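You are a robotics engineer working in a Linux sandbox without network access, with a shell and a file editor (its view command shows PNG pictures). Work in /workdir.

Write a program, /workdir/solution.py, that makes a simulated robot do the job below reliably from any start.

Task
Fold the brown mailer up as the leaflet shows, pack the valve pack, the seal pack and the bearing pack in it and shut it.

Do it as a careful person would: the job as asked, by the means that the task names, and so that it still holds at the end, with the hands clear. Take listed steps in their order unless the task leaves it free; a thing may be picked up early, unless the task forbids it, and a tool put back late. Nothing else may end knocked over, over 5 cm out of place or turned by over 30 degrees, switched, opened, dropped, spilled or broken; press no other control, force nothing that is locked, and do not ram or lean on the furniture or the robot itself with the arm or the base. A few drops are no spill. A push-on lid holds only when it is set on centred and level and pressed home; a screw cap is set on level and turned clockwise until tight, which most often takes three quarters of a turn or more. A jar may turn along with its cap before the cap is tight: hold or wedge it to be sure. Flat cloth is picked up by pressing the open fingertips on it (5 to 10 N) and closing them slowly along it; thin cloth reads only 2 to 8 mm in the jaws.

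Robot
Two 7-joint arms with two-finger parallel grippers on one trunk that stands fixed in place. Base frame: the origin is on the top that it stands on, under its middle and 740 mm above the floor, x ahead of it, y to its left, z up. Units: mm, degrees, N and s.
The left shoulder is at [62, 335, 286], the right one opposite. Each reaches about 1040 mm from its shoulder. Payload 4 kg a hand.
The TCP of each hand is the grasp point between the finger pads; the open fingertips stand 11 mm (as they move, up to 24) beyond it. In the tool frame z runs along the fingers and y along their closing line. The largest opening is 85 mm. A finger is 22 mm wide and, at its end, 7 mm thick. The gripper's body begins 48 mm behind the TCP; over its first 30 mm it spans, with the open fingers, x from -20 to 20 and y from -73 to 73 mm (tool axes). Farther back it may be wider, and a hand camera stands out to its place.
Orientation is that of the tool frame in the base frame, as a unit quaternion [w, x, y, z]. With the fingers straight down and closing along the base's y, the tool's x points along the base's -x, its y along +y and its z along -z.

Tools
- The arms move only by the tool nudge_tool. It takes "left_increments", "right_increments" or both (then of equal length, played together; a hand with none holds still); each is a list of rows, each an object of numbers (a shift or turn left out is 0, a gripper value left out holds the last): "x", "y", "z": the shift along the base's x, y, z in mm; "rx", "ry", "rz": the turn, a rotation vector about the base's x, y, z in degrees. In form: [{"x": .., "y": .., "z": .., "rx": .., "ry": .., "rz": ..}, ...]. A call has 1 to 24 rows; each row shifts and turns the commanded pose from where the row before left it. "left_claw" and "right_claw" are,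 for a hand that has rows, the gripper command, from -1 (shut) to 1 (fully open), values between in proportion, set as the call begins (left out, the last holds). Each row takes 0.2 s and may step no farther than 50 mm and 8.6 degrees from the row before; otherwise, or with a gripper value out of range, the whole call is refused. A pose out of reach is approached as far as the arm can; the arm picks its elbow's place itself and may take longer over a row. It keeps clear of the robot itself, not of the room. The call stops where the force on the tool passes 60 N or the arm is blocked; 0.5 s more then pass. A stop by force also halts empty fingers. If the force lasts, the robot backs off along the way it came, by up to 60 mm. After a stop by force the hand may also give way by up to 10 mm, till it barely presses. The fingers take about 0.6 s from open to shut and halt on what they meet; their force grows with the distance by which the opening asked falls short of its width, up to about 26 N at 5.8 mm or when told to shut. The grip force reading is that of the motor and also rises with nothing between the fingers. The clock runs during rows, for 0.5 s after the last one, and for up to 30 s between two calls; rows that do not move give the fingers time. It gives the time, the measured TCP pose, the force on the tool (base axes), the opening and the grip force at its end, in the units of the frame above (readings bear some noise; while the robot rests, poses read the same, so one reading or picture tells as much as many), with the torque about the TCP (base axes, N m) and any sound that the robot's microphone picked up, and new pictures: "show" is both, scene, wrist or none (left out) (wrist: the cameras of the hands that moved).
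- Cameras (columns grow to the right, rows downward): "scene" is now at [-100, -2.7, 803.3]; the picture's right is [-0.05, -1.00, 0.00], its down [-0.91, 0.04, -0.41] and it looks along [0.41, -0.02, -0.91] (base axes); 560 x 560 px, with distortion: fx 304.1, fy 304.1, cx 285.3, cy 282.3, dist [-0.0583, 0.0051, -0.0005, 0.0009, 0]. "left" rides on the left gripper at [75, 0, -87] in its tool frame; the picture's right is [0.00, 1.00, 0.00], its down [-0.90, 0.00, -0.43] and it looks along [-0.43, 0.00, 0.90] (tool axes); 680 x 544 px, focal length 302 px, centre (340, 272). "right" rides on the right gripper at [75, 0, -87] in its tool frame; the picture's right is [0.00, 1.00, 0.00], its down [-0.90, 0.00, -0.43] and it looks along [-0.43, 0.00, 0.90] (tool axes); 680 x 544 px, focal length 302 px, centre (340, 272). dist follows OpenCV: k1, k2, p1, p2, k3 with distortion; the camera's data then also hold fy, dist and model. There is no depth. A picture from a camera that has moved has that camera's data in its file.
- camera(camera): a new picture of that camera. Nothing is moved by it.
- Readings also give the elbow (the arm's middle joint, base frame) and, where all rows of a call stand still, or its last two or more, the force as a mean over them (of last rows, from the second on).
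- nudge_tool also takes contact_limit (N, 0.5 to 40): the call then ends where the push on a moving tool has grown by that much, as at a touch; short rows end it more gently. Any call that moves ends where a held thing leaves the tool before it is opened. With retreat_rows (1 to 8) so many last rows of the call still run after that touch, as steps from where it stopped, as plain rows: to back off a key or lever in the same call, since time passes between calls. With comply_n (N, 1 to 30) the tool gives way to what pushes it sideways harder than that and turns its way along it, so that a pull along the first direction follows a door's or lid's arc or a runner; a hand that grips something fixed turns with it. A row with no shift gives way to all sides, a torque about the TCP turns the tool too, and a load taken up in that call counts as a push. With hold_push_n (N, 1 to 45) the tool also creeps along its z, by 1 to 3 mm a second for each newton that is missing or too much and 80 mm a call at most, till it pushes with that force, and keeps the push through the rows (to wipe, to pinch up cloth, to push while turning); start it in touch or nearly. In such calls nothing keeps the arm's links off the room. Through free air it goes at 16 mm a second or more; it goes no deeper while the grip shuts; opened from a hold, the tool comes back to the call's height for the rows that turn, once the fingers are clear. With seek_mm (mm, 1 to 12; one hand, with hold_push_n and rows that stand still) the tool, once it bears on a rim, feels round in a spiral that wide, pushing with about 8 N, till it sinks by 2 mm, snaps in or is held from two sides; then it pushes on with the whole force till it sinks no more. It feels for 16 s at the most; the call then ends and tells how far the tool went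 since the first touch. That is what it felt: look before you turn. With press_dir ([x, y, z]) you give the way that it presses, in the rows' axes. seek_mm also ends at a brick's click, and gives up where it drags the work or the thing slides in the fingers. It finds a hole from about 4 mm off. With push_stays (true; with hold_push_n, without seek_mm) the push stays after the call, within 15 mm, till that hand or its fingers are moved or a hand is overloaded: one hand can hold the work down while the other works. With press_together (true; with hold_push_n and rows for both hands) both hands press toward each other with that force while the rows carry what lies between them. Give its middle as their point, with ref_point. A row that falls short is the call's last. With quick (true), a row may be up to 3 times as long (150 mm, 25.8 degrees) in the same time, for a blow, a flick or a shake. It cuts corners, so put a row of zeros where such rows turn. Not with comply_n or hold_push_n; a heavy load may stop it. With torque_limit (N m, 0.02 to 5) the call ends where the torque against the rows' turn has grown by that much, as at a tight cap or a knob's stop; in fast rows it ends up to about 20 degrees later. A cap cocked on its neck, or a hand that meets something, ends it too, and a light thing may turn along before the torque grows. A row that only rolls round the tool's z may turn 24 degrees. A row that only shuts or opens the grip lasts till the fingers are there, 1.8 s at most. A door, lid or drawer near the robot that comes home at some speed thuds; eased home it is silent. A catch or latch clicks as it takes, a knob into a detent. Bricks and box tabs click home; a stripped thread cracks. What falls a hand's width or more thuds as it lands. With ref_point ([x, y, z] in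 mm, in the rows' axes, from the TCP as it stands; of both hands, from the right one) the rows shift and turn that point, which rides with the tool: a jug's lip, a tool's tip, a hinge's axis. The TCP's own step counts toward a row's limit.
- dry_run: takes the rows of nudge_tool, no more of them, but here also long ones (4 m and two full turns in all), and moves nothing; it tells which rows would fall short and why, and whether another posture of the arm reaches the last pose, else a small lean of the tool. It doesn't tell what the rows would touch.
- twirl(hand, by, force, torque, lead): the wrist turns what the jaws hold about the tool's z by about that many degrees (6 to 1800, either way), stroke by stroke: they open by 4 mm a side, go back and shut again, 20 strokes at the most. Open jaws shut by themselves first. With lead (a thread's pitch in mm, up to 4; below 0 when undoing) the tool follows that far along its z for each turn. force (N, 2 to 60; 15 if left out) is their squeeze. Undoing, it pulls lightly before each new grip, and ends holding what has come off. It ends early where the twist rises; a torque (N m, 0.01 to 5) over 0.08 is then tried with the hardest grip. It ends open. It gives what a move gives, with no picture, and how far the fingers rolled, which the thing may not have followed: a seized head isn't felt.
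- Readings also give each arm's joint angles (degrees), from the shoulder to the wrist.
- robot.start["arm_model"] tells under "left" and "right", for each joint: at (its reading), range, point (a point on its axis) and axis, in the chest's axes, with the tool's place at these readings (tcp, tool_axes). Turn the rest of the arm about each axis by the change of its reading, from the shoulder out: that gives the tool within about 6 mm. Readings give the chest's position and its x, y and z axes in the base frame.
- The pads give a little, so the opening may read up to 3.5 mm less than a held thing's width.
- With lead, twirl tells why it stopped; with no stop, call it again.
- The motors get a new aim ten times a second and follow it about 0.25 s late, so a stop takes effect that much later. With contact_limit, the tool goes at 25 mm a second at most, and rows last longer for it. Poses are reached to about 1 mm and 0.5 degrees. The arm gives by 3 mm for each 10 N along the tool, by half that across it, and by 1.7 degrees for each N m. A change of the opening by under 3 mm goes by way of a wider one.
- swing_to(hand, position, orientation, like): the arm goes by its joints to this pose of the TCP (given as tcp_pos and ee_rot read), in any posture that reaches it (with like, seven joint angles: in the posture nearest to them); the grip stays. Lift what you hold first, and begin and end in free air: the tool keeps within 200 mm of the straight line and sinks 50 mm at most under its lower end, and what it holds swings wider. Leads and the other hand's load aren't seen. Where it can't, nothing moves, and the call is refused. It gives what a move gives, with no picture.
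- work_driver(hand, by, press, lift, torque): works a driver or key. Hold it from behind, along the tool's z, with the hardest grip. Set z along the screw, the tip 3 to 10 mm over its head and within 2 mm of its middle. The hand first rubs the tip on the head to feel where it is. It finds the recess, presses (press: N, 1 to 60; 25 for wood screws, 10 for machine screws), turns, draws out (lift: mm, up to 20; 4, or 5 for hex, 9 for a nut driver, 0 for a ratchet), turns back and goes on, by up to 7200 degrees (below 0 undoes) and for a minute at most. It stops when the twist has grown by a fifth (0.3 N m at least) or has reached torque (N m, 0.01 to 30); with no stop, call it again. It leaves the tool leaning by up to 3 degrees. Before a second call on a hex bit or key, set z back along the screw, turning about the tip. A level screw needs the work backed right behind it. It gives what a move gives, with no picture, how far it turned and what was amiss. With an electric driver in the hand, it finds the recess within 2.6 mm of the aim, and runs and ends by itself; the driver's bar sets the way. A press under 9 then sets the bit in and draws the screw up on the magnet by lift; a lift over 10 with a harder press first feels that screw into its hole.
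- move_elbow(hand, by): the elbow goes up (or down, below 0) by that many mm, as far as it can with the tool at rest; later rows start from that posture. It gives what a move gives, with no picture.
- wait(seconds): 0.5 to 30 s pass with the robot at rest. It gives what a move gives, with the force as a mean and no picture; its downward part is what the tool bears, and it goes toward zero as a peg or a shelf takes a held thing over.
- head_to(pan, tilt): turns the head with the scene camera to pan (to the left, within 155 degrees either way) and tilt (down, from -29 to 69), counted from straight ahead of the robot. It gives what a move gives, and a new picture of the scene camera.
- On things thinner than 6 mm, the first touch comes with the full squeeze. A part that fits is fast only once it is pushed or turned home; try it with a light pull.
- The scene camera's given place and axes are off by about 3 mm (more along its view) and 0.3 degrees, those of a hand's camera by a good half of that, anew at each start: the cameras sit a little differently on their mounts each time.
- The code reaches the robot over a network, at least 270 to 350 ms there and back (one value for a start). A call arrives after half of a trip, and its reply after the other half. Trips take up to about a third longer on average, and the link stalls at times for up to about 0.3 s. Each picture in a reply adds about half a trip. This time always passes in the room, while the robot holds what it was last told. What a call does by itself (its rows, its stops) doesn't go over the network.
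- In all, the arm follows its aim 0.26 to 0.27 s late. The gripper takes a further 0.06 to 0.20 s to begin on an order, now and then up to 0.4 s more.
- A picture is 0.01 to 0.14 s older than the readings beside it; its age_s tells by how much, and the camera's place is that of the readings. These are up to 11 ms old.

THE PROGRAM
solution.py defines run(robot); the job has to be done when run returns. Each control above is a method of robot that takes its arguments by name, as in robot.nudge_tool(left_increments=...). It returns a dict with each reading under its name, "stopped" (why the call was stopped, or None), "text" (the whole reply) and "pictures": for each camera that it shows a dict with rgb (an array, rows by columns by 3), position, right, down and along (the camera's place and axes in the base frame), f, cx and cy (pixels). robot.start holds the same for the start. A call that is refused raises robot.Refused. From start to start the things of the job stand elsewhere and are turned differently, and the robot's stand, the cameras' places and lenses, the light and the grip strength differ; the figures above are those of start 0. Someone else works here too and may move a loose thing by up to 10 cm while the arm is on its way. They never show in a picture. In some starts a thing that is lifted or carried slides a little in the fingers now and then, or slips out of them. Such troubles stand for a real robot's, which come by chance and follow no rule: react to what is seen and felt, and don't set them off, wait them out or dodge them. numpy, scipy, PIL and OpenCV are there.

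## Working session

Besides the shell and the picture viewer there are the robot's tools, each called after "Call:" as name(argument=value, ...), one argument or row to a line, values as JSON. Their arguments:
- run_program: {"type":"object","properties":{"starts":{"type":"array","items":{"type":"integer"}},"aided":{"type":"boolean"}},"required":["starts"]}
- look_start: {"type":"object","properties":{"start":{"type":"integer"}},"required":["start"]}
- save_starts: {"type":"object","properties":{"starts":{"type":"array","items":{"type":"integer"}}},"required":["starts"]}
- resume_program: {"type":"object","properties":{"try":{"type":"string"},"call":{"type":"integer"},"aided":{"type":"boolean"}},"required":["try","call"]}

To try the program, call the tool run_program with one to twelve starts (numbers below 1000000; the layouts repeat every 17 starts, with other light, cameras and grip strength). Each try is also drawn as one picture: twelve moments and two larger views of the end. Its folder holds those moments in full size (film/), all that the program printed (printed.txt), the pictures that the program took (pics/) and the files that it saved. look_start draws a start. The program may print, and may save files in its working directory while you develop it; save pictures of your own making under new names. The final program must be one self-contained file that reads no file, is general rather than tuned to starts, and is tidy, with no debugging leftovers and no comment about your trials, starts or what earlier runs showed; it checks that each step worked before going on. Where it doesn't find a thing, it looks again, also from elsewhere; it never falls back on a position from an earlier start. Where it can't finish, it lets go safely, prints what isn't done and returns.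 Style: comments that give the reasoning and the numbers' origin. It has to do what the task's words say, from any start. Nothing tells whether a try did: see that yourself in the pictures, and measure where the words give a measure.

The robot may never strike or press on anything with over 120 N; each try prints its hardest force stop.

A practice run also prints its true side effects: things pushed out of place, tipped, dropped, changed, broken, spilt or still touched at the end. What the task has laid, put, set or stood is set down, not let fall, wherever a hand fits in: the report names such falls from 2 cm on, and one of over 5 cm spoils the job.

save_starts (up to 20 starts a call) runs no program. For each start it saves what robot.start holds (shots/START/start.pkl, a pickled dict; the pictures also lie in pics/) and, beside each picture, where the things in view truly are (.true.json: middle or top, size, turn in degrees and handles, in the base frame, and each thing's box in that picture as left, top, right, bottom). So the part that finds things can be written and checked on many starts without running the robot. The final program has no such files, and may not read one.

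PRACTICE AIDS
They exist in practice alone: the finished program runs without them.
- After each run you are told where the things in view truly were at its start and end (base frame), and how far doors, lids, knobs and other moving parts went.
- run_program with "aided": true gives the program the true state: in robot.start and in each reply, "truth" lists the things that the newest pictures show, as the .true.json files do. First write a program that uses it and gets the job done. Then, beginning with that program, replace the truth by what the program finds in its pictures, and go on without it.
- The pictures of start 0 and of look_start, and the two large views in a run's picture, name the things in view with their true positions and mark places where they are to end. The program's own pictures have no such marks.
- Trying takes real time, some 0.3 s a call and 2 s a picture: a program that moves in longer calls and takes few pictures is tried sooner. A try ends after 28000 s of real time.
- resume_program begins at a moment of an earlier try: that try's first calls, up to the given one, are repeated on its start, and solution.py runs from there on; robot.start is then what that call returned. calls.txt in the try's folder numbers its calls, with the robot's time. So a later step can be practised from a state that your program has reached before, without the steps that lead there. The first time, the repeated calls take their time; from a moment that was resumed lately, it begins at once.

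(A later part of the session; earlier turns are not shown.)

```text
truly, at the start (base frame, mm): brown mailer middle [221.0, 333.0, 2.0], turned 111.0 degrees; valve pack middle [210.0, -64.0, 10.0], turned 154.0 degrees; brown mailer inside top [218.0, 331.0, 3.0], turned 111.0 degrees; seal pack middle [130.0, 55.0, 9.0], turned 161.0 degrees; bearing pack middle [66.0, 654.0, 9.0], turned 27.0 degrees; brown mailer left inner wall middle [297.0, 138.0, 2.0], turned to 0.0 degrees (shut 90.0, open 0.0); brown mailer left front ear middle [360.0, 242.0, 2.0], turned to -0.0 degrees (shut 90.0, open 0.0); brown mailer front wall middle [312.0, 368.0, 2.0], turned to 0.0 degrees (shut 90.0, open 0.0); brown mailer left wall top middle [285.0, 170.0, 2.0], turned to 0.0 degrees (shut 90.0, open 0.0); brown mailer right front ear middle [262.0, 493.0, 2.0], turned to -0.0 degrees (shut 90.0, open 0.0); brown mailer left outer wall middle [272.0, 202.0, 2.0], turned to 0.0 degrees (shut 90.0, open 0.0); brown mailer right outer wall middle [170.0, 463.0, 2.0], turned to 0.0 degrees (shut 90.0, open 0.0); brown mailer right wall top middle [158.0, 495.0, 2.0], turned to 0.0 degrees (shut 90.0, open 0.0); brown mailer left back ear middle [180.0, 172.0, 2.0], turned to 0.0 degrees (shut 90.0, open 0.0); brown mailer right inner wall middle [145.0, 527.0, 2.0], turned to 0.0 degrees (shut 90.0, open 0.0); brown mailer back wall middle [130.0, 297.0, 2.0], turned to -0.0 degrees (shut 90.0, open 0.0)
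truly, at the end (base frame, mm): brown mailer right wall top middle [343.0, 107.0, 64.0], turned to 91.6 degrees (shut 90.0, open 0.0); brown mailer left wall top middle [338.0, -104.0, 64.0], turned to 92.3 degrees (shut 90.0, open 0.0); brown mailer right outer wall middle [343.0, 110.0, 33.0], turned to 89.6 degrees (shut 90.0, open 0.0); brown mailer right lid wing middle [341.0, 96.0, 39.0], turned to 96.4 degrees (shut 90.0, open 0.0); brown mailer right inner wall middle [343.0, 103.0, 33.0], turned to 87.7 degrees (shut 90.0, open 0.0); brown mailer left outer wall middle [338.0, -107.0, 33.0], turned to 89.6 degrees (shut 90.0, open 0.0); brown mailer left lid wing middle [337.0, -91.0, 39.0], turned to 99.9 degrees (shut 90.0, open 0.0); brown mailer left inner wall middle [338.0, -100.0, 33.0], turned to 87.0 degrees (shut 90.0, open 0.0); brown mailer lid middle [338.0, 2.0, 62.0], turned to 92.7 degrees (shut 90.0, open 0.0); brown mailer front wall middle [407.0, 0.0, 33.0], turned to 90.8 degrees (shut 90.0, open 0.0); brown mailer tuck flap middle [403.0, 0.0, 32.0], turned to 86.8 degrees (shut 90.0, open 0.0); brown mailer back wall middle [274.0, 3.0, 33.0], turned to 89.4 degrees (shut 90.0, open 0.0)
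truly, parts that move: brown mailer left inner wall turns from 90 (shut) to 0 (open) degrees: 0 at the start, 0 to 139.8 on the way, 87 at the end; brown mailer left front ear turns from 90 (shut) to 0 (open) degrees: -0 at the start, -2.8 to 144.1 on the way, 90 at the end; brown mailer front wall turns from 90 (shut) to 0 (open) degrees: 0 at the start, -39.5 to 135.9 on the way, 90.8 at the end; brown mailer left wall top turns from 90 (shut) to 0 (open) degrees: 0 at the start, -1.3 to 94.4 on the way, 92.3 at the end; brown mailer right front ear turns from 90 (shut) to 0 (open) degrees: -0 at the start, -2.8 to 142.3 on the way, 89.6 at the end; brown mailer left outer wall turns from 90 (shut) to 0 (open) degrees: 0 at the start, -1.7 to 95.2 on the way, 89.6 at the end; brown mailer right outer wall turns from 90 (shut) to 0 (open) degrees: 0 at the start, -1.7 to 95.5 on the way, 89.6 at the end; brown mailer right wall top turns from 90 (shut) to 0 (open) degrees: 0 at the start, -1.5 to 93.5 on the way, 91.6 at the end

start 208: the program ran to its end; ended at 834 s after 446 calls; force stops 0; side effects: none; picture: runs/069_start208/film.png
truly, at the start (base frame, mm): brown mailer middle [187.0, 92.0, 2.0], turned 100.0 degrees; valve pack middle [141.0, -209.0, 10.0], turned -161.0 degrees; brown mailer inside top [183.0, 92.0, 3.0], turned 100.0 degrees; seal pack middle [201.0, -358.0, 9.0], turned -116.0 degrees; bearing pack middle [213.0, 423.0, 9.0], turned -112.0 degrees; brown mailer left front ear middle [305.0, -24.0, 2.0], turned to -0.0 degrees (shut 90.0, open 0.0); brown mailer right front ear middle [260.0, 241.0, 2.0], turned to -0.0 degrees (shut 90.0, open 0.0); brown mailer left inner wall middle [222.0, -114.0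, 2.0], turned to 0.0 degrees (shut 90.0, open 0.0); brown mailer left wall top middle [216.0, -80.0, 2.0], turned to 0.0 degrees (shut 90.0, open 0.0); brown mailer left outer wall middle [211.0, -46.0, 2.0], turned to 0.0 degrees (shut 90.0, open 0.0); brown mailer front wall middle [283.0, 109.0, 2.0], turned to 0.0 degrees (shut 90.0, open 0.0); brown mailer right wall top middle [157.0, 265.0, 2.0], turned to 0.0 degrees (shut 90.0, open 0.0); brown mailer right outer wall middle [163.0, 230.0, 2.0], turned to 0.0 degrees (shut 90.0, open 0.0); brown mailer right inner wall middle [152.0, 298.0, 2.0], turned to 0.0 degrees (shut 90.0, open 0.0); brown mailer left back ear middle [114.0, -57.0, 2.0], turned to 0.0 degrees (shut 90.0, open 0.0)
truly, at the end (base frame, mm): brown mailer middle [315.0, -8.0, 2.0], turned 88.0 degrees; brown mailer left wall top middle [311.0, -113.0, 64.0], turned to 91.9 degrees (shut 90.0, open 0.0); brown mailer right wall top middle [318.0, 97.0, 64.0], turned to 92.1 degrees (shut 90.0, open 0.0); brown mailer left outer wall middle [311.0, -116.0, 33.0], turned to 89.6 degrees (shut 90.0, open 0.0); brown mailer left inner wall middle [311.0, -109.0, 33.0], turned to 87.4 degrees (shut 90.0, open 0.0); brown mailer right outer wall middle [318.0, 101.0, 33.0], turned to 89.6 degrees (shut 90.0, open 0.0); brown mailer left lid wing middle [306.0, -102.0, 39.0], turned to 96.4 degrees (shut 90.0, open 0.0); brown mailer right inner wall middle [318.0, 94.0, 33.0], turned to 87.2 degrees (shut 90.0, open 0.0); brown mailer right lid wing middle [312.0, 87.0, 39.0], turned to 95.9 degrees (shut 90.0, open 0.0); brown mailer front wall middle [381.0, -10.0, 33.0], turned to 90.7 degrees (shut 90.0, open 0.0); brown mailer tuck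 flap middle [376.0, -10.0, 32.0], turned to 83.1 degrees (shut 90.0, open 0.0); brown mailer lid middle [309.0, -8.0, 62.0], turned to 96.0 degrees (shut 90.0, open 0.0); brown mailer back wall middle [246.0, -6.0, 33.0], turned to 86.0 degrees (shut 90.0, open 0.0)
truly, parts that move: brown mailer left front ear turns from 90 (shut) to 0 (open) degrees: -0 at the start, -5.2 to 145 on the way, 89.6 at the end; brown mailer right front ear turns from 90 (shut) to 0 (open) degrees: -0 at the start, -5.2 to 142.7 on the way, 89.6 at the end; brown mailer left inner wall turns from 90 (shut) to 0 (open) degrees: 0 at the start, 0 to 139.4 on the way, 87.4 at the end; brown mailer left wall top turns from 90 (shut) to 0 (open) degrees: 0 at the start, -1.5 to 93.9 on the way, 91.9 at the end; brown mailer left outer wall turns from 90 (shut) to 0 (open) degrees: 0 at the start, -1.8 to 94.9 on the way, 89.6 at the end; brown mailer front wall turns from 90 (shut) to 0 (open) degrees: 0 at the start, -38.7 to 137.4 on the way, 90.7 at the end; brown mailer right wall top turns from 90 (shut) to 0 (open) degrees: 0 at the start, -1.5 to 93.8 on the way, 92.1 at the end; brown mailer right outer wall turns from 90 (shut) to 0 (open) degrees: 0 at the start, -1.5 to 94.6 on the way, 89.6 at the end

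start 209: the program ran to its end; ended at 969 s after 527 calls; force stops 0; side effects: none; picture: runs/069_start209/film.png
truly, at the start (base frame, mm): brown mailer middle [253.0, 398.0, 2.0], turned -160.0 degrees; valve pack middle [508.0, 626.0, 10.0], turned -87.0 degrees; brown mailer inside top [254.0, 394.0, 3.0], turned -160.0 degrees; seal pack middle [574.0, 382.0, 9.0], turned -91.0 degrees; bearing pack middle [90.0, 158.0, 9.0], turned 1.0 degrees; leaflet middle [526.0, 15.0, 133.0], turned -129.0 degrees; brown mailer tuck flap middle [351.0, 128.0, 2.0], turned to -0.0 degrees (shut 90.0, open 0.0); brown mailer left outer wall middle [385.0, 445.0, 2.0], turned to 0.0 degrees (shut 90.0, open 0.0); brown mailer left wall top middle [417.0, 457.0, 2.0], turned to 0.0 degrees (shut 90.0, open 0.0); brown mailer lid middle [319.0, 215.0, 2.0], turned to -0.0 degrees (shut 90.0, open 0.0); brown mailer left inner wall middle [450.0, 469.0, 2.0], turned to 0.0 degrees (shut 90.0, open 0.0); brown mailer left back ear middle [413.0, 353.0, 2.0], turned to 0.0 degrees (shut 90.0, open 0.0); brown mailer left front ear middle [347.0, 535.0, 2.0], turned to -0.0 degrees (shut 90.0, open 0.0); brown mailer right lid wing middle [206.0, 173.0, 2.0], turned to 0.0 degrees (shut 90.0, open 0.0); brown mailer left lid wing middle [433.0, 254.0, 2.0], turned to 0.0 degrees (shut 90.0, open 0.0); brown mailer back wall middle [286.0, 306.0, 2.0], turned to -0.0 degrees (shut 90.0, open 0.0)
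truly, at the end (base frame, mm): brown mailer front wall middle [368.0, 221.0, 33.0], turned to 91.0 degrees (shut 90.0, open 0.0); brown mailer lid middle [302.0, 240.0, 62.0], turned to 93.7 degrees (shut 90.0, open 0.0); brown mailer right wall top middle [334.0, 340.0, 64.0], turned to 92.0 degrees (shut 90.0, open 0.0); leaflet middle [526.0, 15.0, 133.0], turned -129.0 degrees; brown mailer right lid wing middle [328.0, 332.0, 39.0], turned to 93.6 degrees (shut 90.0, open 0.0); brown mailer right inner wall middle [333.0, 337.0, 33.0], turned to 87.3 degrees (shut 90.0, open 0.0); brown mailer right outer wall middle [335.0, 343.0, 33.0], turned to 89.6 degrees (shut 90.0, open 0.0); brown mailer left wall top middle [276.0, 138.0, 64.0], turned to 92.3 degrees (shut 90.0, open 0.0); brown mailer left lid wing middle [277.0, 149.0, 39.0], turned to 97.0 degrees (shut 90.0, open 0.0); brown mailer left inner wall middle [277.0, 141.0, 33.0], turned to 87.0 degrees (shut 90.0, open 0.0); brown mailer left outer wall middle [275.0, 135.0, 33.0], turned to 89.6 degrees (shut 90.0, open 0.0); brown mailer back wall middle [240.0, 257.0, 33.0], turned to 88.4 degrees (shut 90.0, open 0.0)
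truly, parts that move: brown mailer tuck flap turns from 90 (shut) to 0 (open) degrees: -0 at the start, -1.3 to 107.7 on the way, 85.7 at the end; brown mailer left outer wall turns from 90 (shut) to 0 (open) degrees: 0 at the start, -0.1 to 96.4 on the way, 89.6 at the end; brown mailer left wall top turns from 90 (shut) to 0 (open) degrees: 0 at the start, -1.2 to 94 on the way, 92.3 at the end; brown mailer lid turns from 90 (shut) to 0 (open) degrees: -0 at the start, -14.2 to 93.7 on the way, 93.7 at the end; brown mailer left inner wall turns from 90 (shut) to 0 (open) degrees: 0 at the start, 0 to 139.5 on the way, 87 at the end; brown mailer left back ear turns from 90 (shut) to 0 (open) degrees: 0 at the start, 0 to 150.2 on the way, 89.6 at the end; brown mailer left front ear turns from 90 (shut) to 0 (open) degrees: -0 at the start, -3.6 to 144.3 on the way, 89.6 at the end; brown mailer right lid wing turns from 90 (shut) to 0 (open) degrees: 0 at the start, 0 to 156.9 on the way, 93.6 at the end

start 210: the program ran to its end; ended at 1173 s after 565 calls; force stops 0; side effects: none; picture: runs/069_start210/film.png
truly, at the start (base frame, mm): brown mailer middle [128.0, -138.0, 2.0], turned -92.0 degrees; valve pack middle [91.0, 211.0, 10.0], turned 97.0 degrees; brown mailer inside top [132.0, -139.0, 3.0], turned -92.0 degrees; seal pack middle [377.0, 52.0, 9.0], turned 171.0 degrees; bearing pack middle [250.0, -430.0, 9.0], turned 32.0 degrees; leaflet middle [572.0, -74.0, 133.0], turned -90.0 degrees; brown mailer tuck flap middle [415.0, -148.0, 2.0], turned to -0.0 degrees (shut 90.0, open 0.0); brown mailer left lid wing middle [328.0, -24.0, 2.0], turned to 0.0 degrees (shut 90.0, open 0.0); brown mailer lid middle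 [322.0, -145.0, 2.0], turned to -0.0 degrees (shut 90.0, open 0.0)
truly, at the end (base frame, mm): brown mailer middle [302.0, 2.0, 2.0], turned 89.0 degrees; leaflet middle [572.0, -74.0, 133.0], turned -90.0 degrees; brown mailer right wall top middle [303.0, 107.0, 64.0], turned to 92.6 degrees (shut 90.0, open 0.0); brown mailer left wall top middle [301.0, -104.0, 64.0], turned to 92.6 degrees (shut 90.0, open 0.0); brown mailer right outer wall middle [303.0, 110.0, 33.0], turned to 89.6 degrees (shut 90.0, open 0.0); brown mailer left outer wall middle [301.0, -107.0, 33.0], turned to 89.6 degrees (shut 90.0, open 0.0); brown mailer right inner wall middle [302.0, 103.0, 33.0], turned to 86.7 degrees (shut 90.0, open 0.0); brown mailer right lid wing middle [298.0, 96.0, 39.0], turned to 97.0 degrees (shut 90.0, open 0.0); brown mailer left inner wall middle [301.0, -100.0, 33.0], turned to 86.8 degrees (shut 90.0, open 0.0); brown mailer left lid wing middle [297.0, -92.0, 39.0], turned to 96.8 degrees (shut 90.0, open 0.0); brown mailer front wall middle [368.0, 1.0, 33.0], turned to 90.8 degrees (shut 90.0, open 0.0); brown mailer tuck flap middle [363.0, 1.0, 32.0], turned to 84.2 degrees (shut 90.0, open 0.0); brown mailer lid middle [297.0, 2.0, 62.0], turned to 95.0 degrees (shut 90.0, open 0.0); brown mailer back wall middle [233.0, 2.0, 33.0], turned to 87.0 degrees (shut 90.0, open 0.0)
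truly, parts that move: brown mailer tuck flap turns from 90 (shut) to 0 (open) degrees: -0 at the start, -0 to 109.7 on the way, 84.2 at the end; brown mailer left lid wing turns from 90 (shut) to 0 (open) degrees: 0 at the start, -0.5 to 162.3 on the way, 96.8 at the end; brown mailer lid turns from 90 (shut) to 0 (open) degrees: -0 at the start, -17.6 to 95 on the way, 95 at the end; brown mailer right lid wing turns from 90 (shut) to 0 (open) degrees: 0 at the start, -2.1 to 162.7 on the way, 97 at the end; brown mailer right back ear turns from 90 (shut) to 0 (open) degrees: 0 at the start, -0.7 to 152.1 on the way, 90 at the end; brown mailer back wall turns from 90 (shut) to 0 (open) degrees: -0 at the start, -0.1 to 137.9 on the way, 87 at the end; brown mailer left back ear turns from 90 (shut) to 0 (open) degrees: 0 at the start, 0 to 150.7 on the way, 89.6 at the end; brown mailer right outer wall turns from 90 (shut) to 0 (open) degrees: 0 at the start, -2.3 to 95.9 on the way, 89.6 at the end

start 212: the program ran to its end; ended at 744 s after 390 calls; force stops 0; side effects: none; picture: runs/069_start212/film.png
truly, at the start (base frame, mm): brown mailer middle [278.0, -13.0, 2.0], turned 74.0 degrees; valve pack middle [287.0, -349.0, 10.0], turned -115.0 degrees; brown mailer inside top [274.0, -12.0, 3.0], turned 74.0 degrees; seal pack middle [51.0, -211.0, 9.0], turned 180.0 degrees; bearing pack middle [319.0, 338.0, 9.0], turned -44.0 degrees; brown mailer right front ear middle [407.0, 91.0, 2.0], turned to -0.0 degrees (shut 90.0, open 0.0); brown mailer front wall middle [372.0, -39.0, 2.0], turned to 0.0 degrees (shut 90.0, open 0.0); brown mailer right outer wall middle [316.0, 122.0, 2.0], turned to 0.0 degrees (shut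 90.0, open 0.0); brown mailer right wall top middle [325.0, 155.0, 2.0], turned to 0.0 degrees (shut 90.0, open 0.0); brown mailer right inner wall middle [334.0, 189.0, 2.0], turned to 0.0 degrees (shut 90.0, open 0.0); brown mailer left front ear middle [334.0, -169.0, 2.0], turned to -0.0 degrees (shut 90.0, open 0.0); brown mailer right back ear middle [221.0, 143.0, 2.0], turned to 0.0 degrees (shut 90.0, open 0.0); brown mailer back wall middle [183.0, 14.0, 2.0], turned to -0.0 degrees (shut 90.0, open 0.0); brown mailer left outer wall middle [240.0, -148.0, 2.0], turned to 0.0 degrees (shut 90.0, open 0.0); brown mailer left inner wall middle [221.0, -214.0, 2.0], turned to 0.0 degrees (shut 90.0, open 0.0); brown mailer left wall top middle [230.0, -181.0, 2.0], turned to 0.0 degrees (shut 90.0, open 0.0)
truly, at the end (base frame, mm): brown mailer middle [340.0, -2.0, 2.0], turned 91.0 degrees; valve pack middle [345.0, -59.0, 13.0], turned -179.0 degrees; brown mailer inside top [336.0, -3.0, 3.0], turned 91.0 degrees; seal pack middle [64.0, -285.0, 9.0], turned -177.0 degrees; bearing pack middle [319.0, 338.0, 9.0], turned -44.0 degrees; brown mailer left lid wing middle [272.0, -124.0, 131.0], turned to 0.1 degrees (shut 90.0, open 0.0); brown mailer right lid wing middle [269.0, 117.0, 131.0], turned to -1.2 degrees (shut 90.0, open 0.0); brown mailer left wall top middle [341.0, -108.0, 64.0], turned to 92.5 degrees (shut 90.0, open 0.0); brown mailer right wall top middle [339.0, 103.0, 64.0], turned to 92.7 degrees (shut 90.0, open 0.0); brown mailer left front ear middle [379.0, -107.0, 33.0], turned to 89.6 degrees (shut 90.0, open 0.0); brown mailer right front ear middle [377.0, 103.0, 33.0], turned to 89.6 degrees (shut 90.0, open 0.0); brown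 mailer tuck flap middle [270.0, -3.0, 222.0], turned to 0.0 degrees (shut 90.0, open 0.0); brown mailer left outer wall middle [341.0, -111.0, 33.0], turned to 89.6 degrees (shut 90.0, open 0.0); brown mailer right outer wall middle [339.0, 106.0, 33.0], turned to 89.6 degrees (shut 90.0, open 0.0); brown mailer left inner wall middle [341.0, -104.0, 33.0], turned to 86.8 degrees (shut 90.0, open 0.0); brown mailer right inner wall middle [339.0, 99.0, 33.0], turned to 86.7 degrees (shut 90.0, open 0.0)
truly, parts that move: brown mailer right front ear turns from 90 (shut) to 0 (open) degrees: -0 at the start, -2.2 to 142.6 on the way, 89.6 at the end; brown mailer front wall turns from 90 (shut) to 0 (open) degrees: 0 at the start, -38.2 to 135.5 on the way, 87.3 at the end; brown mailer right outer wall turns from 90 (shut) to 0 (open) degrees: 0 at the start, -1.6 to 94.8 on the way, 89.6 at the end; brown mailer right wall top turns from 90 (shut) to 0 (open) degrees: 0 at the start, -1.6 to 93.9 on the way, 92.7 at the end; brown mailer right inner wall turns from 90 (shut) to 0 (open) degrees: 0 at the start, 0 to 138.1 on the way, 86.7 at the end; brown mailer left front ear turns from 90 (shut) to 0 (open) degrees: -0 at the start, -2.2 to 146.2 on the way, 89.6 at the end; brown mailer right back ear turns from 90 (shut) to 0 (open) degrees: 0 at the start, 0 to 149.5 on the way, 89.6 at the end; brown mailer back wall turns from 90 (shut) to 0 (open) degrees: -0 at the start, -0 to 137.2 on the way, 87.8 at the end
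Stopped: the seal pack is nowhere in sight and in reach. Not done: pack the three packs; fold the lid's wings and tuck flap; shut the lid.

start 214: the program ran to its end; ended at 994 s after 532 calls; force stops 0; side effects: none; picture: runs/069_start214/film.png
truly, at the start (base frame, mm): brown mailer middle [186.0, -153.0, 2.0], turned -85.0 degrees; valve pack middle [43.0, 184.0, 10.0], turned -46.0 degrees; brown mailer inside top [189.0, -153.0, 3.0], turned -85.0 degrees; seal pack middle [245.0, 156.0, 9.0], turned 175.0 degrees; bearing pack middle [254.0, -447.0, 9.0], turned -15.0 degrees; brown mailer left lid wing middle [370.0, -16.0, 2.0], turned to 0.0 degrees (shut 90.0, open 0.0); brown mailer lid middle [379.0, -136.0, 2.0], turned to -0.0 degrees (shut 90.0, open 0.0); brown mailer left back ear middle [270.0, -10.0, 2.0], turned to 0.0 degrees (shut 90.0, open 0.0); brown mailer tuck flap middle [472.0, -128.0, 2.0], turned to -0.0 degrees (shut 90.0, open 0.0); brown mailer back wall middle [283.0, -145.0, 2.0], turned to -0.0 degrees (shut 90.0, open 0.0); leaflet middle [602.0, -231.0, 133.0], turned -93.0 degrees; brown mailer right lid wing middle [392.0, -256.0, 2.0], turned to 0.0 degrees (shut 90.0, open 0.0); brown mailer right back ear middle [294.0, -279.0, 2.0], turned to 0.0 degrees (shut 90.0, open 0.0); brown mailer left outer wall middle [173.0, -14.0, 2.0], turned to 0.0 degrees (shut 90.0, open 0.0); brown mailer left wall top middle [170.0, 21.0, 2.0], turned to 0.0 degrees (shut 90.0, open 0.0); brown mailer right inner wall middle [204.0, -362.0, 2.0], turned to 0.0 degrees (shut 90.0, open 0.0)
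truly, at the end (base frame, mm): brown mailer middle [343.0, 6.0, 2.0], turned 91.0 degrees; leaflet middle [602.0, -231.0, 133.0], turned -93.0 degrees; brown mailer right wall top middle [342.0, 111.0, 64.0], turned to 91.5 degrees (shut 90.0, open 0.0); brown mailer left wall top middle [344.0, -99.0, 64.0], turned to 91.7 degrees (shut 90.0, open 0.0); brown mailer left front ear middle [380.0, -99.0, 31.0], turned to 89.6 degrees (shut 90.0, open 0.0); brown mailer right outer wall middle [341.0, 114.0, 33.0], turned to 89.6 degrees (shut 90.0, open 0.0); brown mailer right lid wing middle [338.0, 100.0, 39.0], turned to 95.6 degrees (shut 90.0, open 0.0); brown mailer right inner wall middle [342.0, 107.0, 33.0], turned to 87.9 degrees (shut 90.0, open 0.0); brown mailer left outer wall middle [344.0, -103.0, 33.0], turned to 89.6 degrees (shut 90.0, open 0.0); brown mailer left inner wall middle [344.0, -96.0, 33.0], turned to 87.6 degrees (shut 90.0, open 0.0); brown mailer left lid wing middle [340.0, -86.0, 39.0], turned to 101.9 degrees (shut 90.0, open 0.0); brown mailer right back ear middle [304.0, 111.0, 33.0], turned to 89.6 degrees (shut 90.0, open 0.0); brown mailer lid middle [338.0, 6.0, 62.0], turned to 94.5 degrees (shut 90.0, open 0.0); brown mailer front wall middle [409.0, 7.0, 33.0], turned to 90.8 degrees (shut 90.0, open 0.0); brown mailer tuck flap middle [405.0, 7.0, 32.0], turned to 84.7 degrees (shut 90.0, open 0.0); brown mailer back wall middle [275.0, 5.0, 33.0], turned to 87.5 degrees (shut 90.0, open 0.0)
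truly, parts that move: brown mailer left lid wing turns from 90 (shut) to 0 (open) degrees: 0 at the start, -0.4 to 170.8 on the way, 101.9 at the end; brown mailer lid turns from 90 (shut) to 0 (open) degrees: -0 at the start, -21.7 to 94.5 on the way, 94.5 at the end; brown mailer left back ear turns from 90 (shut) to 0 (open) degrees: 0 at the start, 0 to 151.9 on the way, 90 at the end; brown mailer tuck flap turns from 90 (shut) to 0 (open) degrees: -0 at the start, -1.4 to 109.4 on the way, 84.7 at the end; brown mailer back wall turns from 90 (shut) to 0 (open) degrees: -0 at the start, -0 to 137.6 on the way, 87.5 at the end; brown mailer right lid wing turns from 90 (shut) to 0 (open) degrees: 0 at the start, -2.8 to 160.2 on the way, 95.6 at the end; brown mailer right back ear turns from 90 (shut) to 0 (open) degrees: 0 at the start, -0.6 to 152.3 on the way, 89.6 at the end; brown mailer left outer wall turns from 90 (shut) to 0 (open) degrees: 0 at the start, 0 to 96.5 on the way, 89.6 at the end

start 215: the program ran to its end; ended at 990 s after 516 calls; force stops 0; side effects: none; picture: runs/069_start215/film.png
truly, at the start (base frame, mm): brown mailer middle [233.0, -239.0, 2.0], turned 81.0 degrees; valve pack middle [247.0, -588.0, 10.0], turned -51.0 degrees; brown mailer inside top [229.0, -238.0, 3.0], turned 81.0 degrees; seal pack middle [-7.0, -600.0, 9.0], turned 140.0 degrees; bearing pack middle [121.0, 103.0, 9.0], turned 162.0 degrees; brown mailer right front ear middle [349.0, -121.0, 2.0], turned to -0.0 degrees (shut 90.0, open 0.0); brown mailer right inner wall middle [266.0, -32.0, 2.0], turned to 0.0 degrees (shut 90.0, open 0.0); brown mailer right wall top middle [260.0, -66.0, 2.0], turned to 0.0 degrees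 (shut 90.0, open 0.0); brown mailer front wall middle [329.0, -254.0, 2.0], turned to 0.0 degrees (shut 90.0, open 0.0); brown mailer right outer wall middle [255.0, -101.0, 2.0], turned to 0.0 degrees (shut 90.0, open 0.0); brown mailer left front ear middle [307.0, -387.0, 2.0], turned to -0.0 degrees (shut 90.0, open 0.0); brown mailer left inner wall middle [200.0, -445.0, 2.0], turned to 0.0 degrees (shut 90.0, open 0.0)
truly, at the end (base frame, mm): brown mailer middle [317.0, 0.0, 2.0], turned 92.0 degrees; brown mailer left wall top middle [320.0, -106.0, 64.0], turned to 92.0 degrees (shut 90.0, open 0.0); brown mailer right wall top middle [314.0, 105.0, 64.0], turned to 92.2 degrees (shut 90.0, open 0.0); brown mailer left front ear middle [356.0, -104.0, 31.0], turned to 89.6 degrees (shut 90.0, open 0.0); brown mailer right front ear middle [350.0, 106.0, 31.0], turned to 89.6 degrees (shut 90.0, open 0.0); brown mailer left outer wall middle [320.0, -109.0, 33.0], turned to 89.6 degrees (shut 90.0, open 0.0); brown mailer left inner wall middle [320.0, -102.0, 33.0], turned to 87.3 degrees (shut 90.0, open 0.0); brown mailer left lid wing middle [315.0, -95.0, 39.0], turned to 95.5 degrees (shut 90.0, open 0.0); brown mailer right outer wall middle [314.0, 108.0, 33.0], turned to 89.6 degrees (shut 90.0, open 0.0); brown mailer right inner wall middle [314.0, 101.0, 33.0], turned to 87.2 degrees (shut 90.0, open 0.0); brown mailer right lid wing middle [310.0, 94.0, 39.0], turned to 95.2 degrees (shut 90.0, open 0.0); brown mailer right back ear middle [276.0, 104.0, 34.0], turned to 89.6 degrees (shut 90.0, open 0.0); brown mailer lid middle [312.0, -1.0, 62.0], turned to 95.6 degrees (shut 90.0, open 0.0); brown mailer front wall middle [383.0, 2.0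, 33.0], turned to 90.9 degrees (shut 90.0, open 0.0); brown mailer tuck flap middle [379.0, 1.0, 32.0], turned to 83.6 degrees (shut 90.0, open 0.0); brown mailer back wall middle [249.0, -2.0, 33.0], turned to 86.4 degrees (shut 90.0, open 0.0)
truly, parts that move: brown mailer right front ear turns from 90 (shut) to 0 (open) degrees: -0 at the start, -3.1 to 144 on the way, 89.6 at the end; brown mailer right inner wall turns from 90 (shut) to 0 (open) degrees: 0 at the start, 0 to 138.1 on the way, 87.2 at the end; brown mailer right wall top turns from 90 (shut) to 0 (open) degrees: 0 at the start, -1.6 to 94.2 on the way, 92.2 at the end; brown mailer front wall turns from 90 (shut) to 0 (open) degrees: 0 at the start, -37.4 to 136.1 on the way, 90.9 at the end; brown mailer right outer wall turns from 90 (shut) to 0 (open) degrees: 0 at the start, -1.7 to 95.2 on the way, 89.6 at the end; brown mailer left front ear turns from 90 (shut) to 0 (open) degrees: -0 at the start, -3.1 to 142.8 on the way, 89.6 at the end; brown mailer left inner wall turns from 90 (shut) to 0 (open) degrees: 0 at the start, 0 to 139.6 on the way, 87.3 at the end; brown mailer left outer wall turns from 90 (shut) to 0 (open) degrees: 0 at the start, -1.7 to 95.9 on the way, 89.6 at the end

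start 218: the program ran to its end; ended at 849 s after 453 calls; force stops 0; side effects: none; picture: runs/069_start218/film.png
truly, at the start (base frame, mm): brown mailer middle [245.0, -114.0, 2.0], turned 55.0 degrees; valve pack middle [237.0, -383.0, 10.0], turned 180.0 degrees; brown mailer inside top [241.0, -112.0, 3.0], turned 55.0 degrees; seal pack middle [339.0, -372.0, 9.0], turned -25.0 degrees; bearing pack middle [117.0, 215.0, 9.0], turned 73.0 degrees; brown mailer right wall top middle [346.0, 28.0, 2.0], turned to 0.0 degrees (shut 90.0, open 0.0); brown mailer right outer wall middle [326.0, 0.0, 2.0], turned to 0.0 degrees (shut 90.0, open 0.0); brown mailer right front ear middle [402.0, -60.0, 2.0], turned to -0.0 degrees (shut 90.0, open 0.0); brown mailer right inner wall middle [366.0, 56.0, 2.0], turned to 0.0 degrees (shut 90.0, open 0.0); brown mailer right back ear middle [244.0, 52.0, 2.0], turned to 0.0 degrees (shut 90.0, open 0.0); brown mailer front wall middle [324.0, -171.0, 2.0], turned to 0.0 degrees (shut 90.0, open 0.0); brown mailer back wall middle [165.0, -57.0, 2.0], turned to -0.0 degrees (shut 90.0, open 0.0); brown mailer right lid wing middle [155.0, 98.0, 2.0], turned to 0.0 degrees (shut 90.0, open 0.0); brown mailer lid middle [86.0, -2.0, 2.0], turned to -0.0 degrees (shut 90.0, open 0.0); brown mailer left front ear middle [245.0, -280.0, 2.0], turned to -0.0 degrees (shut 90.0, open 0.0); brown mailer left outer wall middle [163.0, -228.0, 2.0], turned to 0.0 degrees (shut 90.0, open 0.0)
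truly, at the end (base frame, mm): brown mailer middle [339.0, 4.0, 2.0], turned 89.0 degrees; brown mailer right wall top middle [340.0, 109.0, 64.0], turned to 92.1 degrees (shut 90.0, open 0.0); brown mailer left wall top middle [338.0, -101.0, 64.0], turned to 92.6 degrees (shut 90.0, open 0.0); brown mailer right front ear middle [377.0, 109.0, 31.0], turned to 89.6 degrees (shut 90.0, open 0.0); brown mailer left front ear middle [374.0, -101.0, 31.0], turned to 89.6 degrees (shut 90.0, open 0.0); brown mailer right outer wall middle [341.0, 113.0, 33.0], turned to 89.6 degrees (shut 90.0, open 0.0); brown mailer right inner wall middle [340.0, 106.0, 33.0], turned to 87.2 degrees (shut 90.0, open 0.0); brown mailer right lid wing middle [336.0, 99.0, 39.0], turned to 95.6 degrees (shut 90.0, open 0.0); brown mailer left outer wall middle [338.0, -104.0, 33.0], turned to 89.6 degrees (shut 90.0, open 0.0); brown mailer left inner wall middle [338.0, -97.0, 33.0], turned to 86.8 degrees (shut 90.0, open 0.0); brown mailer left lid wing middle [333.0, -88.0, 39.0], turned to 100.5 degrees (shut 90.0, open 0.0); brown mailer right back ear middle [302.0, 110.0, 33.0], turned to 89.6 degrees (shut 90.0, open 0.0); brown mailer lid middle [334.0, 4.0, 62.0], turned to 95.4 degrees (shut 90.0, open 0.0); brown mailer front wall middle [405.0, 3.0, 33.0], turned to 90.6 degrees (shut 90.0, open 0.0); brown mailer tuck flap middle [401.0, 3.0, 32.0], turned to 83.7 degrees (shut 90.0, open 0.0); brown mailer back wall middle [271.0, 5.0, 33.0], turned to 86.6 degrees (shut 90.0, open 0.0)
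truly, parts that move: brown mailer right wall top turns from 90 (shut) to 0 (open) degrees: 0 at the start, -1.4 to 94.4 on the way, 92.1 at the end; brown mailer right outer wall turns from 90 (shut) to 0 (open) degrees: 0 at the start, -1.6 to 94.8 on the way, 89.6 at the end; brown mailer right front ear turns from 90 (shut) to 0 (open) degrees: -0 at the start, -5.6 to 141.9 on the way, 89.6 at the end; brown mailer right inner wall turns from 90 (shut) to 0 (open) degrees: 0 at the start, 0 to 139.2 on the way, 87.2 at the end; brown mailer right back ear turns from 90 (shut) to 0 (open) degrees: 0 at the start, -0.8 to 150.8 on the way, 89.6 at the end; brown mailer front wall turns from 90 (shut) to 0 (open) degrees: 0 at the start, -39.2 to 137.5 on the way, 90.6 at the end; brown mailer back wall turns from 90 (shut) to 0 (open) degrees: -0 at the start, -0.2 to 137.4 on the way, 86.6 at the end; brown mailer right lid wing turns from 90 (shut) to 0 (open) degrees: 0 at the start, -2.5 to 160 on the way, 95.6 at the end

start 220: the program ran to its end; ended at 943 s after 507 calls; force stops 0; side effects: none; picture: runs/069_start220/film.png
truly, at the start (base frame, mm): brown mailer middle [249.0, -282.0, 2.0], turned 110.0 degrees; valve pack middle [200.0, -694.0, 10.0], turned 46.0 degrees; brown mailer inside top [245.0, -284.0, 3.0], turned 110.0 degrees; seal pack middle [29.0, -637.0, 9.0], turned 75.0 degrees; bearing pack middle [257.0, 51.0, 9.0], turned 77.0 degrees; brown mailer left inner wall middle [322.0, -478.0, 2.0], turned to 0.0 degrees (shut 90.0, open 0.0); brown mailer left wall top middle [310.0, -446.0, 2.0], turned to 0.0 degrees (shut 90.0, open 0.0); brown mailer left front ear middle [386.0, -375.0, 2.0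], turned to -0.0 degrees (shut 90.0, open 0.0); brown mailer right front ear middle [293.0, -122.0, 2.0], turned to -0.0 degrees (shut 90.0, open 0.0); brown mailer left outer wall middle [298.0, -414.0, 2.0], turned to 0.0 degrees (shut 90.0, open 0.0); brown mailer front wall middle [341.0, -248.0, 2.0], turned to 0.0 degrees (shut 90.0, open 0.0); brown mailer left back ear middle [205.0, -442.0, 2.0], turned to 0.0 degrees (shut 90.0, open 0.0); brown mailer right outer wall middle [200.0, -151.0, 2.0], turned to 0.0 degrees (shut 90.0, open 0.0); brown mailer right wall top middle [188.0, -118.0, 2.0], turned to 0.0 degrees (shut 90.0, open 0.0); brown mailer right inner wall middle [176.0, -86.0, 2.0], turned to 0.0 degrees (shut 90.0, open 0.0)
truly, at the end (base frame, mm): brown mailer left wall top middle [342.0, -105.0, 64.0], turned to 92.5 degrees (shut 90.0, open 0.0); brown mailer right wall top middle [341.0, 105.0, 64.0], turned to 92.3 degrees (shut 90.0, open 0.0); brown mailer left front ear middle [378.0, -105.0, 31.0], turned to 89.6 degrees (shut 90.0, open 0.0); brown mailer right front ear middle [377.0, 105.0, 31.0], turned to 89.6 degrees (shut 90.0, open 0.0); brown mailer left outer wall middle [342.0, -109.0, 33.0], turned to 89.6 degrees (shut 90.0, open 0.0); brown mailer right outer wall middle [341.0, 108.0, 33.0], turned to 89.6 degrees (shut 90.0, open 0.0); brown mailer left lid wing middle [339.0, -95.0, 39.0], turned to 94.8 degrees (shut 90.0, open 0.0); brown mailer left inner wall middle [342.0, -102.0, 33.0], turned to 86.8 degrees (shut 90.0, open 0.0); brown mailer right lid wing middle [339.0, 95.0, 39.0], turned to 95.2 degrees (shut 90.0, open 0.0); brown mailer right inner wall middle [341.0, 101.0, 33.0], turned to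 87.1 degrees (shut 90.0, open 0.0); brown mailer lid middle [338.0, 0.0, 62.0], turned to 93.5 degrees (shut 90.0, open 0.0); brown mailer front wall middle [408.0, 0.0, 33.0], turned to 90.9 degrees (shut 90.0, open 0.0); brown mailer tuck flap middle [404.0, 0.0, 32.0], turned to 85.9 degrees (shut 90.0, open 0.0); brown mailer back wall middle [274.0, 0.0, 33.0], turned to 88.6 degrees (shut 90.0, open 0.0)
truly, parts that move: brown mailer left inner wall turns from 90 (shut) to 0 (open) degrees: 0 at the start, 0 to 135.6 on the way, 86.8 at the end; brown mailer left wall top turns from 90 (shut) to 0 (open) degrees: 0 at the start, -1.1 to 94.2 on the way, 92.5 at the end; brown mailer left front ear turns from 90 (shut) to 0 (open) degrees: -0 at the start, -4.6 to 143.1 on the way, 89.6 at the end; brown mailer right front ear turns from 90 (shut) to 0 (open) degrees: -0 at the start, -4.6 to 137 on the way, 89.6 at the end; brown mailer left outer wall turns from 90 (shut) to 0 (open) degrees: 0 at the start, -1.6 to 94 on the way, 89.6 at the end; brown mailer front wall turns from 90 (shut) to 0 (open) degrees: 0 at the start, -37.9 to 137 on the way, 90.9 at the end; brown mailer left back ear turns from 90 (shut) to 0 (open) degrees: 0 at the start, -0.6 to 151.8 on the way, 90 at the end; brown mailer right outer wall turns from 90 (shut) to 0 (open) degrees: 0 at the start, -1.6 to 96.2 on the way, 89.6 at the end
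```

```bash
cd /workdir; cmp solution.py runs/069_start220/solution.py && echo same_as_run; for d in runs/069_*; do echo "$d: $(cat $d/printed.txt)"; done; python3 - <<'E'
from PIL import Image, ImageDraw
import glob
ds=sorted(glob.glob('runs/069_*'))
W=Image.new('RGB',(4*400,3*400))
for k,d in enumerate(ds):
    im=Image.open(d+'/film.png').convert('RGB').crop((120,600,520,1000)); ImageDraw.Draw(im).text((3,3),d[-3:],fill='red'); W.paste(im,(k%4*400,k//4*400))
W.save('/tmp/ends.png')
E
grep -niE 'trial|debug|earlier run|start [0-9]|TODO' solution.py | head; grep -n 'print(' solution.py
```

```text
same_as_run
runs/069_start204: 
runs/069_start205: 
runs/069_start206: 
runs/069_start207: 
runs/069_start208: 
runs/069_start209: 
runs/069_start210: 
runs/069_start212: Stopped: the seal pack is nowhere in sight and in reach. Not done: pack the three packs; fold the lid's wings and tuck flap; shut the lid.
runs/069_start214: 
runs/069_start215: 
runs/069_start218: 
runs/069_start220: 
1270:    def footprint(self, spare=0.0):
1510:        self.room.open &= ~grown(painted([self.packs.pop(name).footprint()]), 3)
2743:        others = [pack.footprint(15) for other, pack in self.scene.packs.items() if other != name]
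2928:            print(f"Stopped: {why}. Not done: " + "; ".join(name for name, _ in STAGES[k:]) + ".")
```

View /tmp/ends.png

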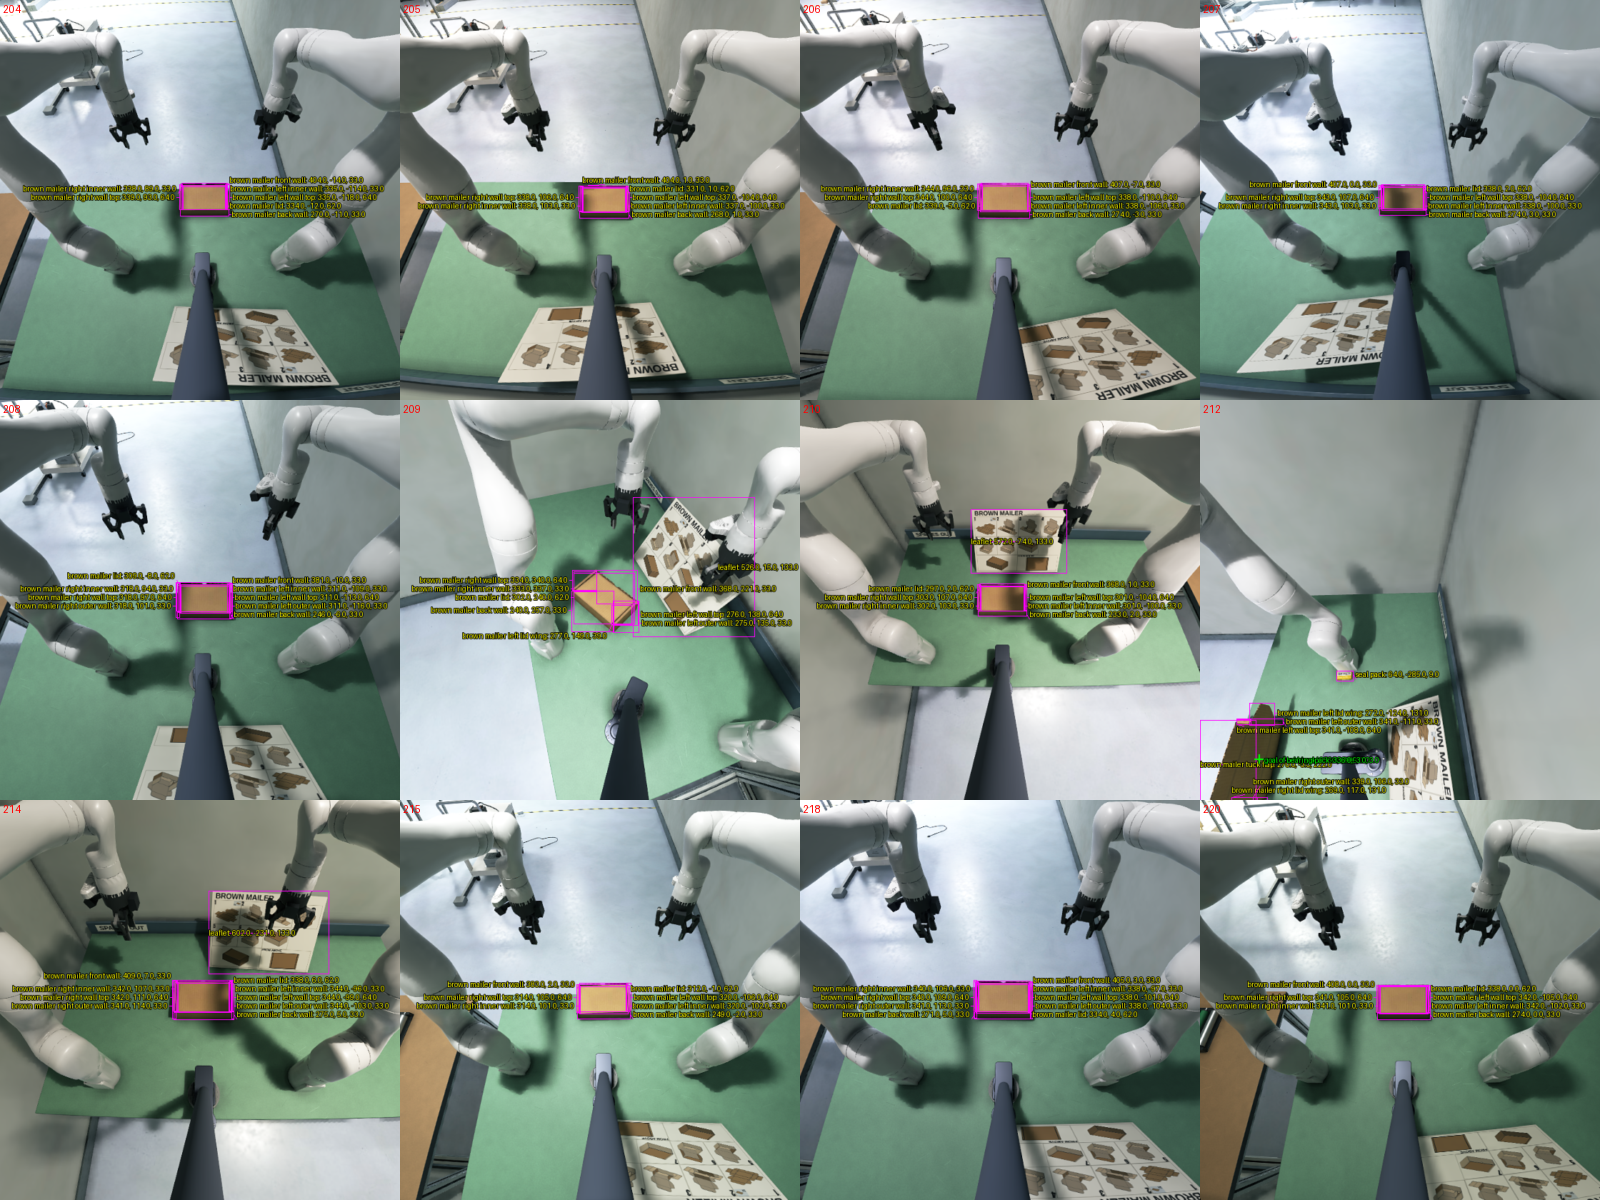

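View /workdir/runs/069_start212/film.png

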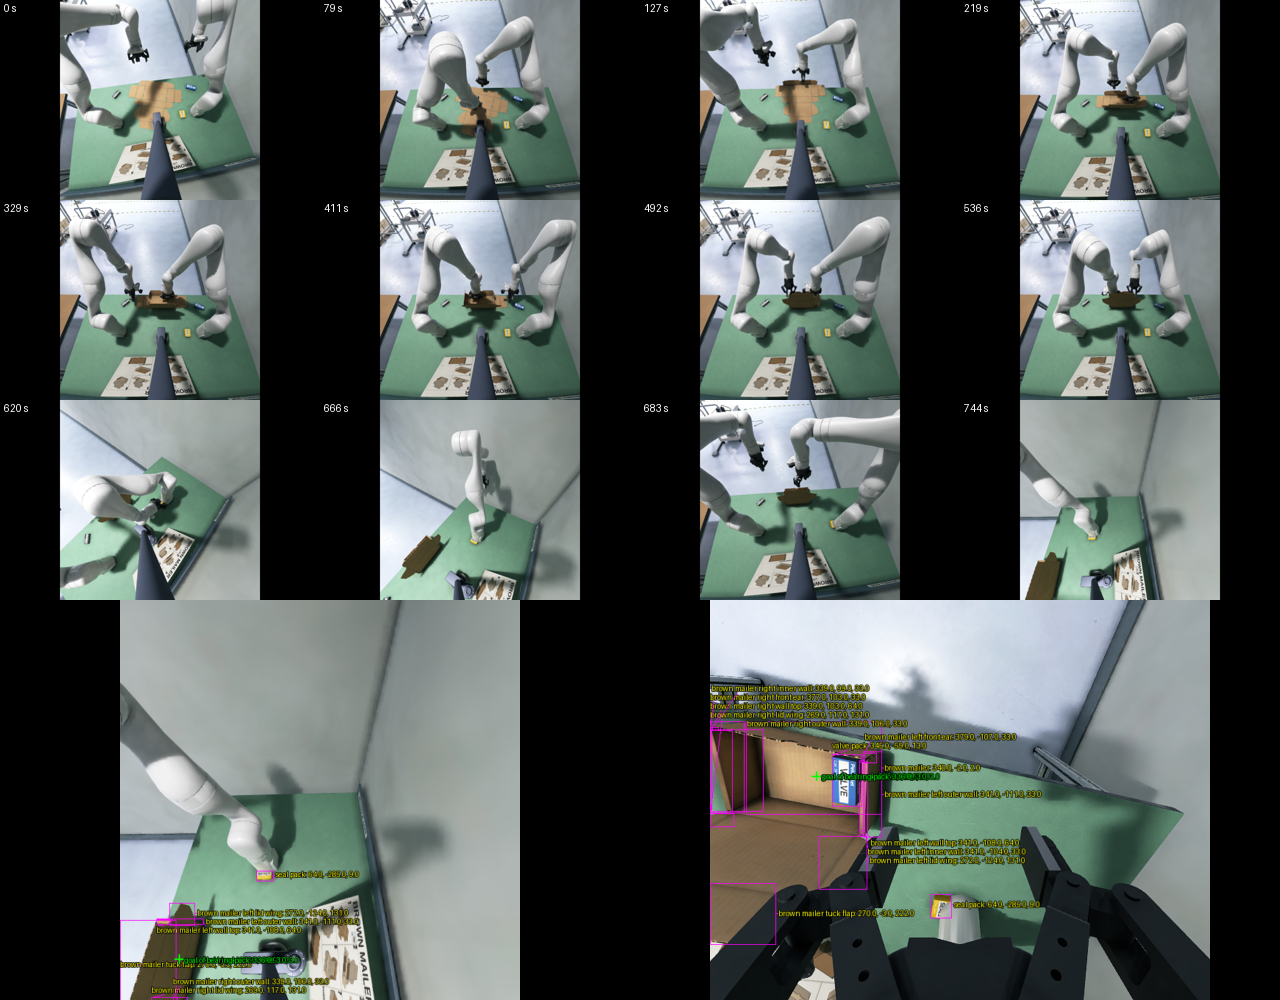

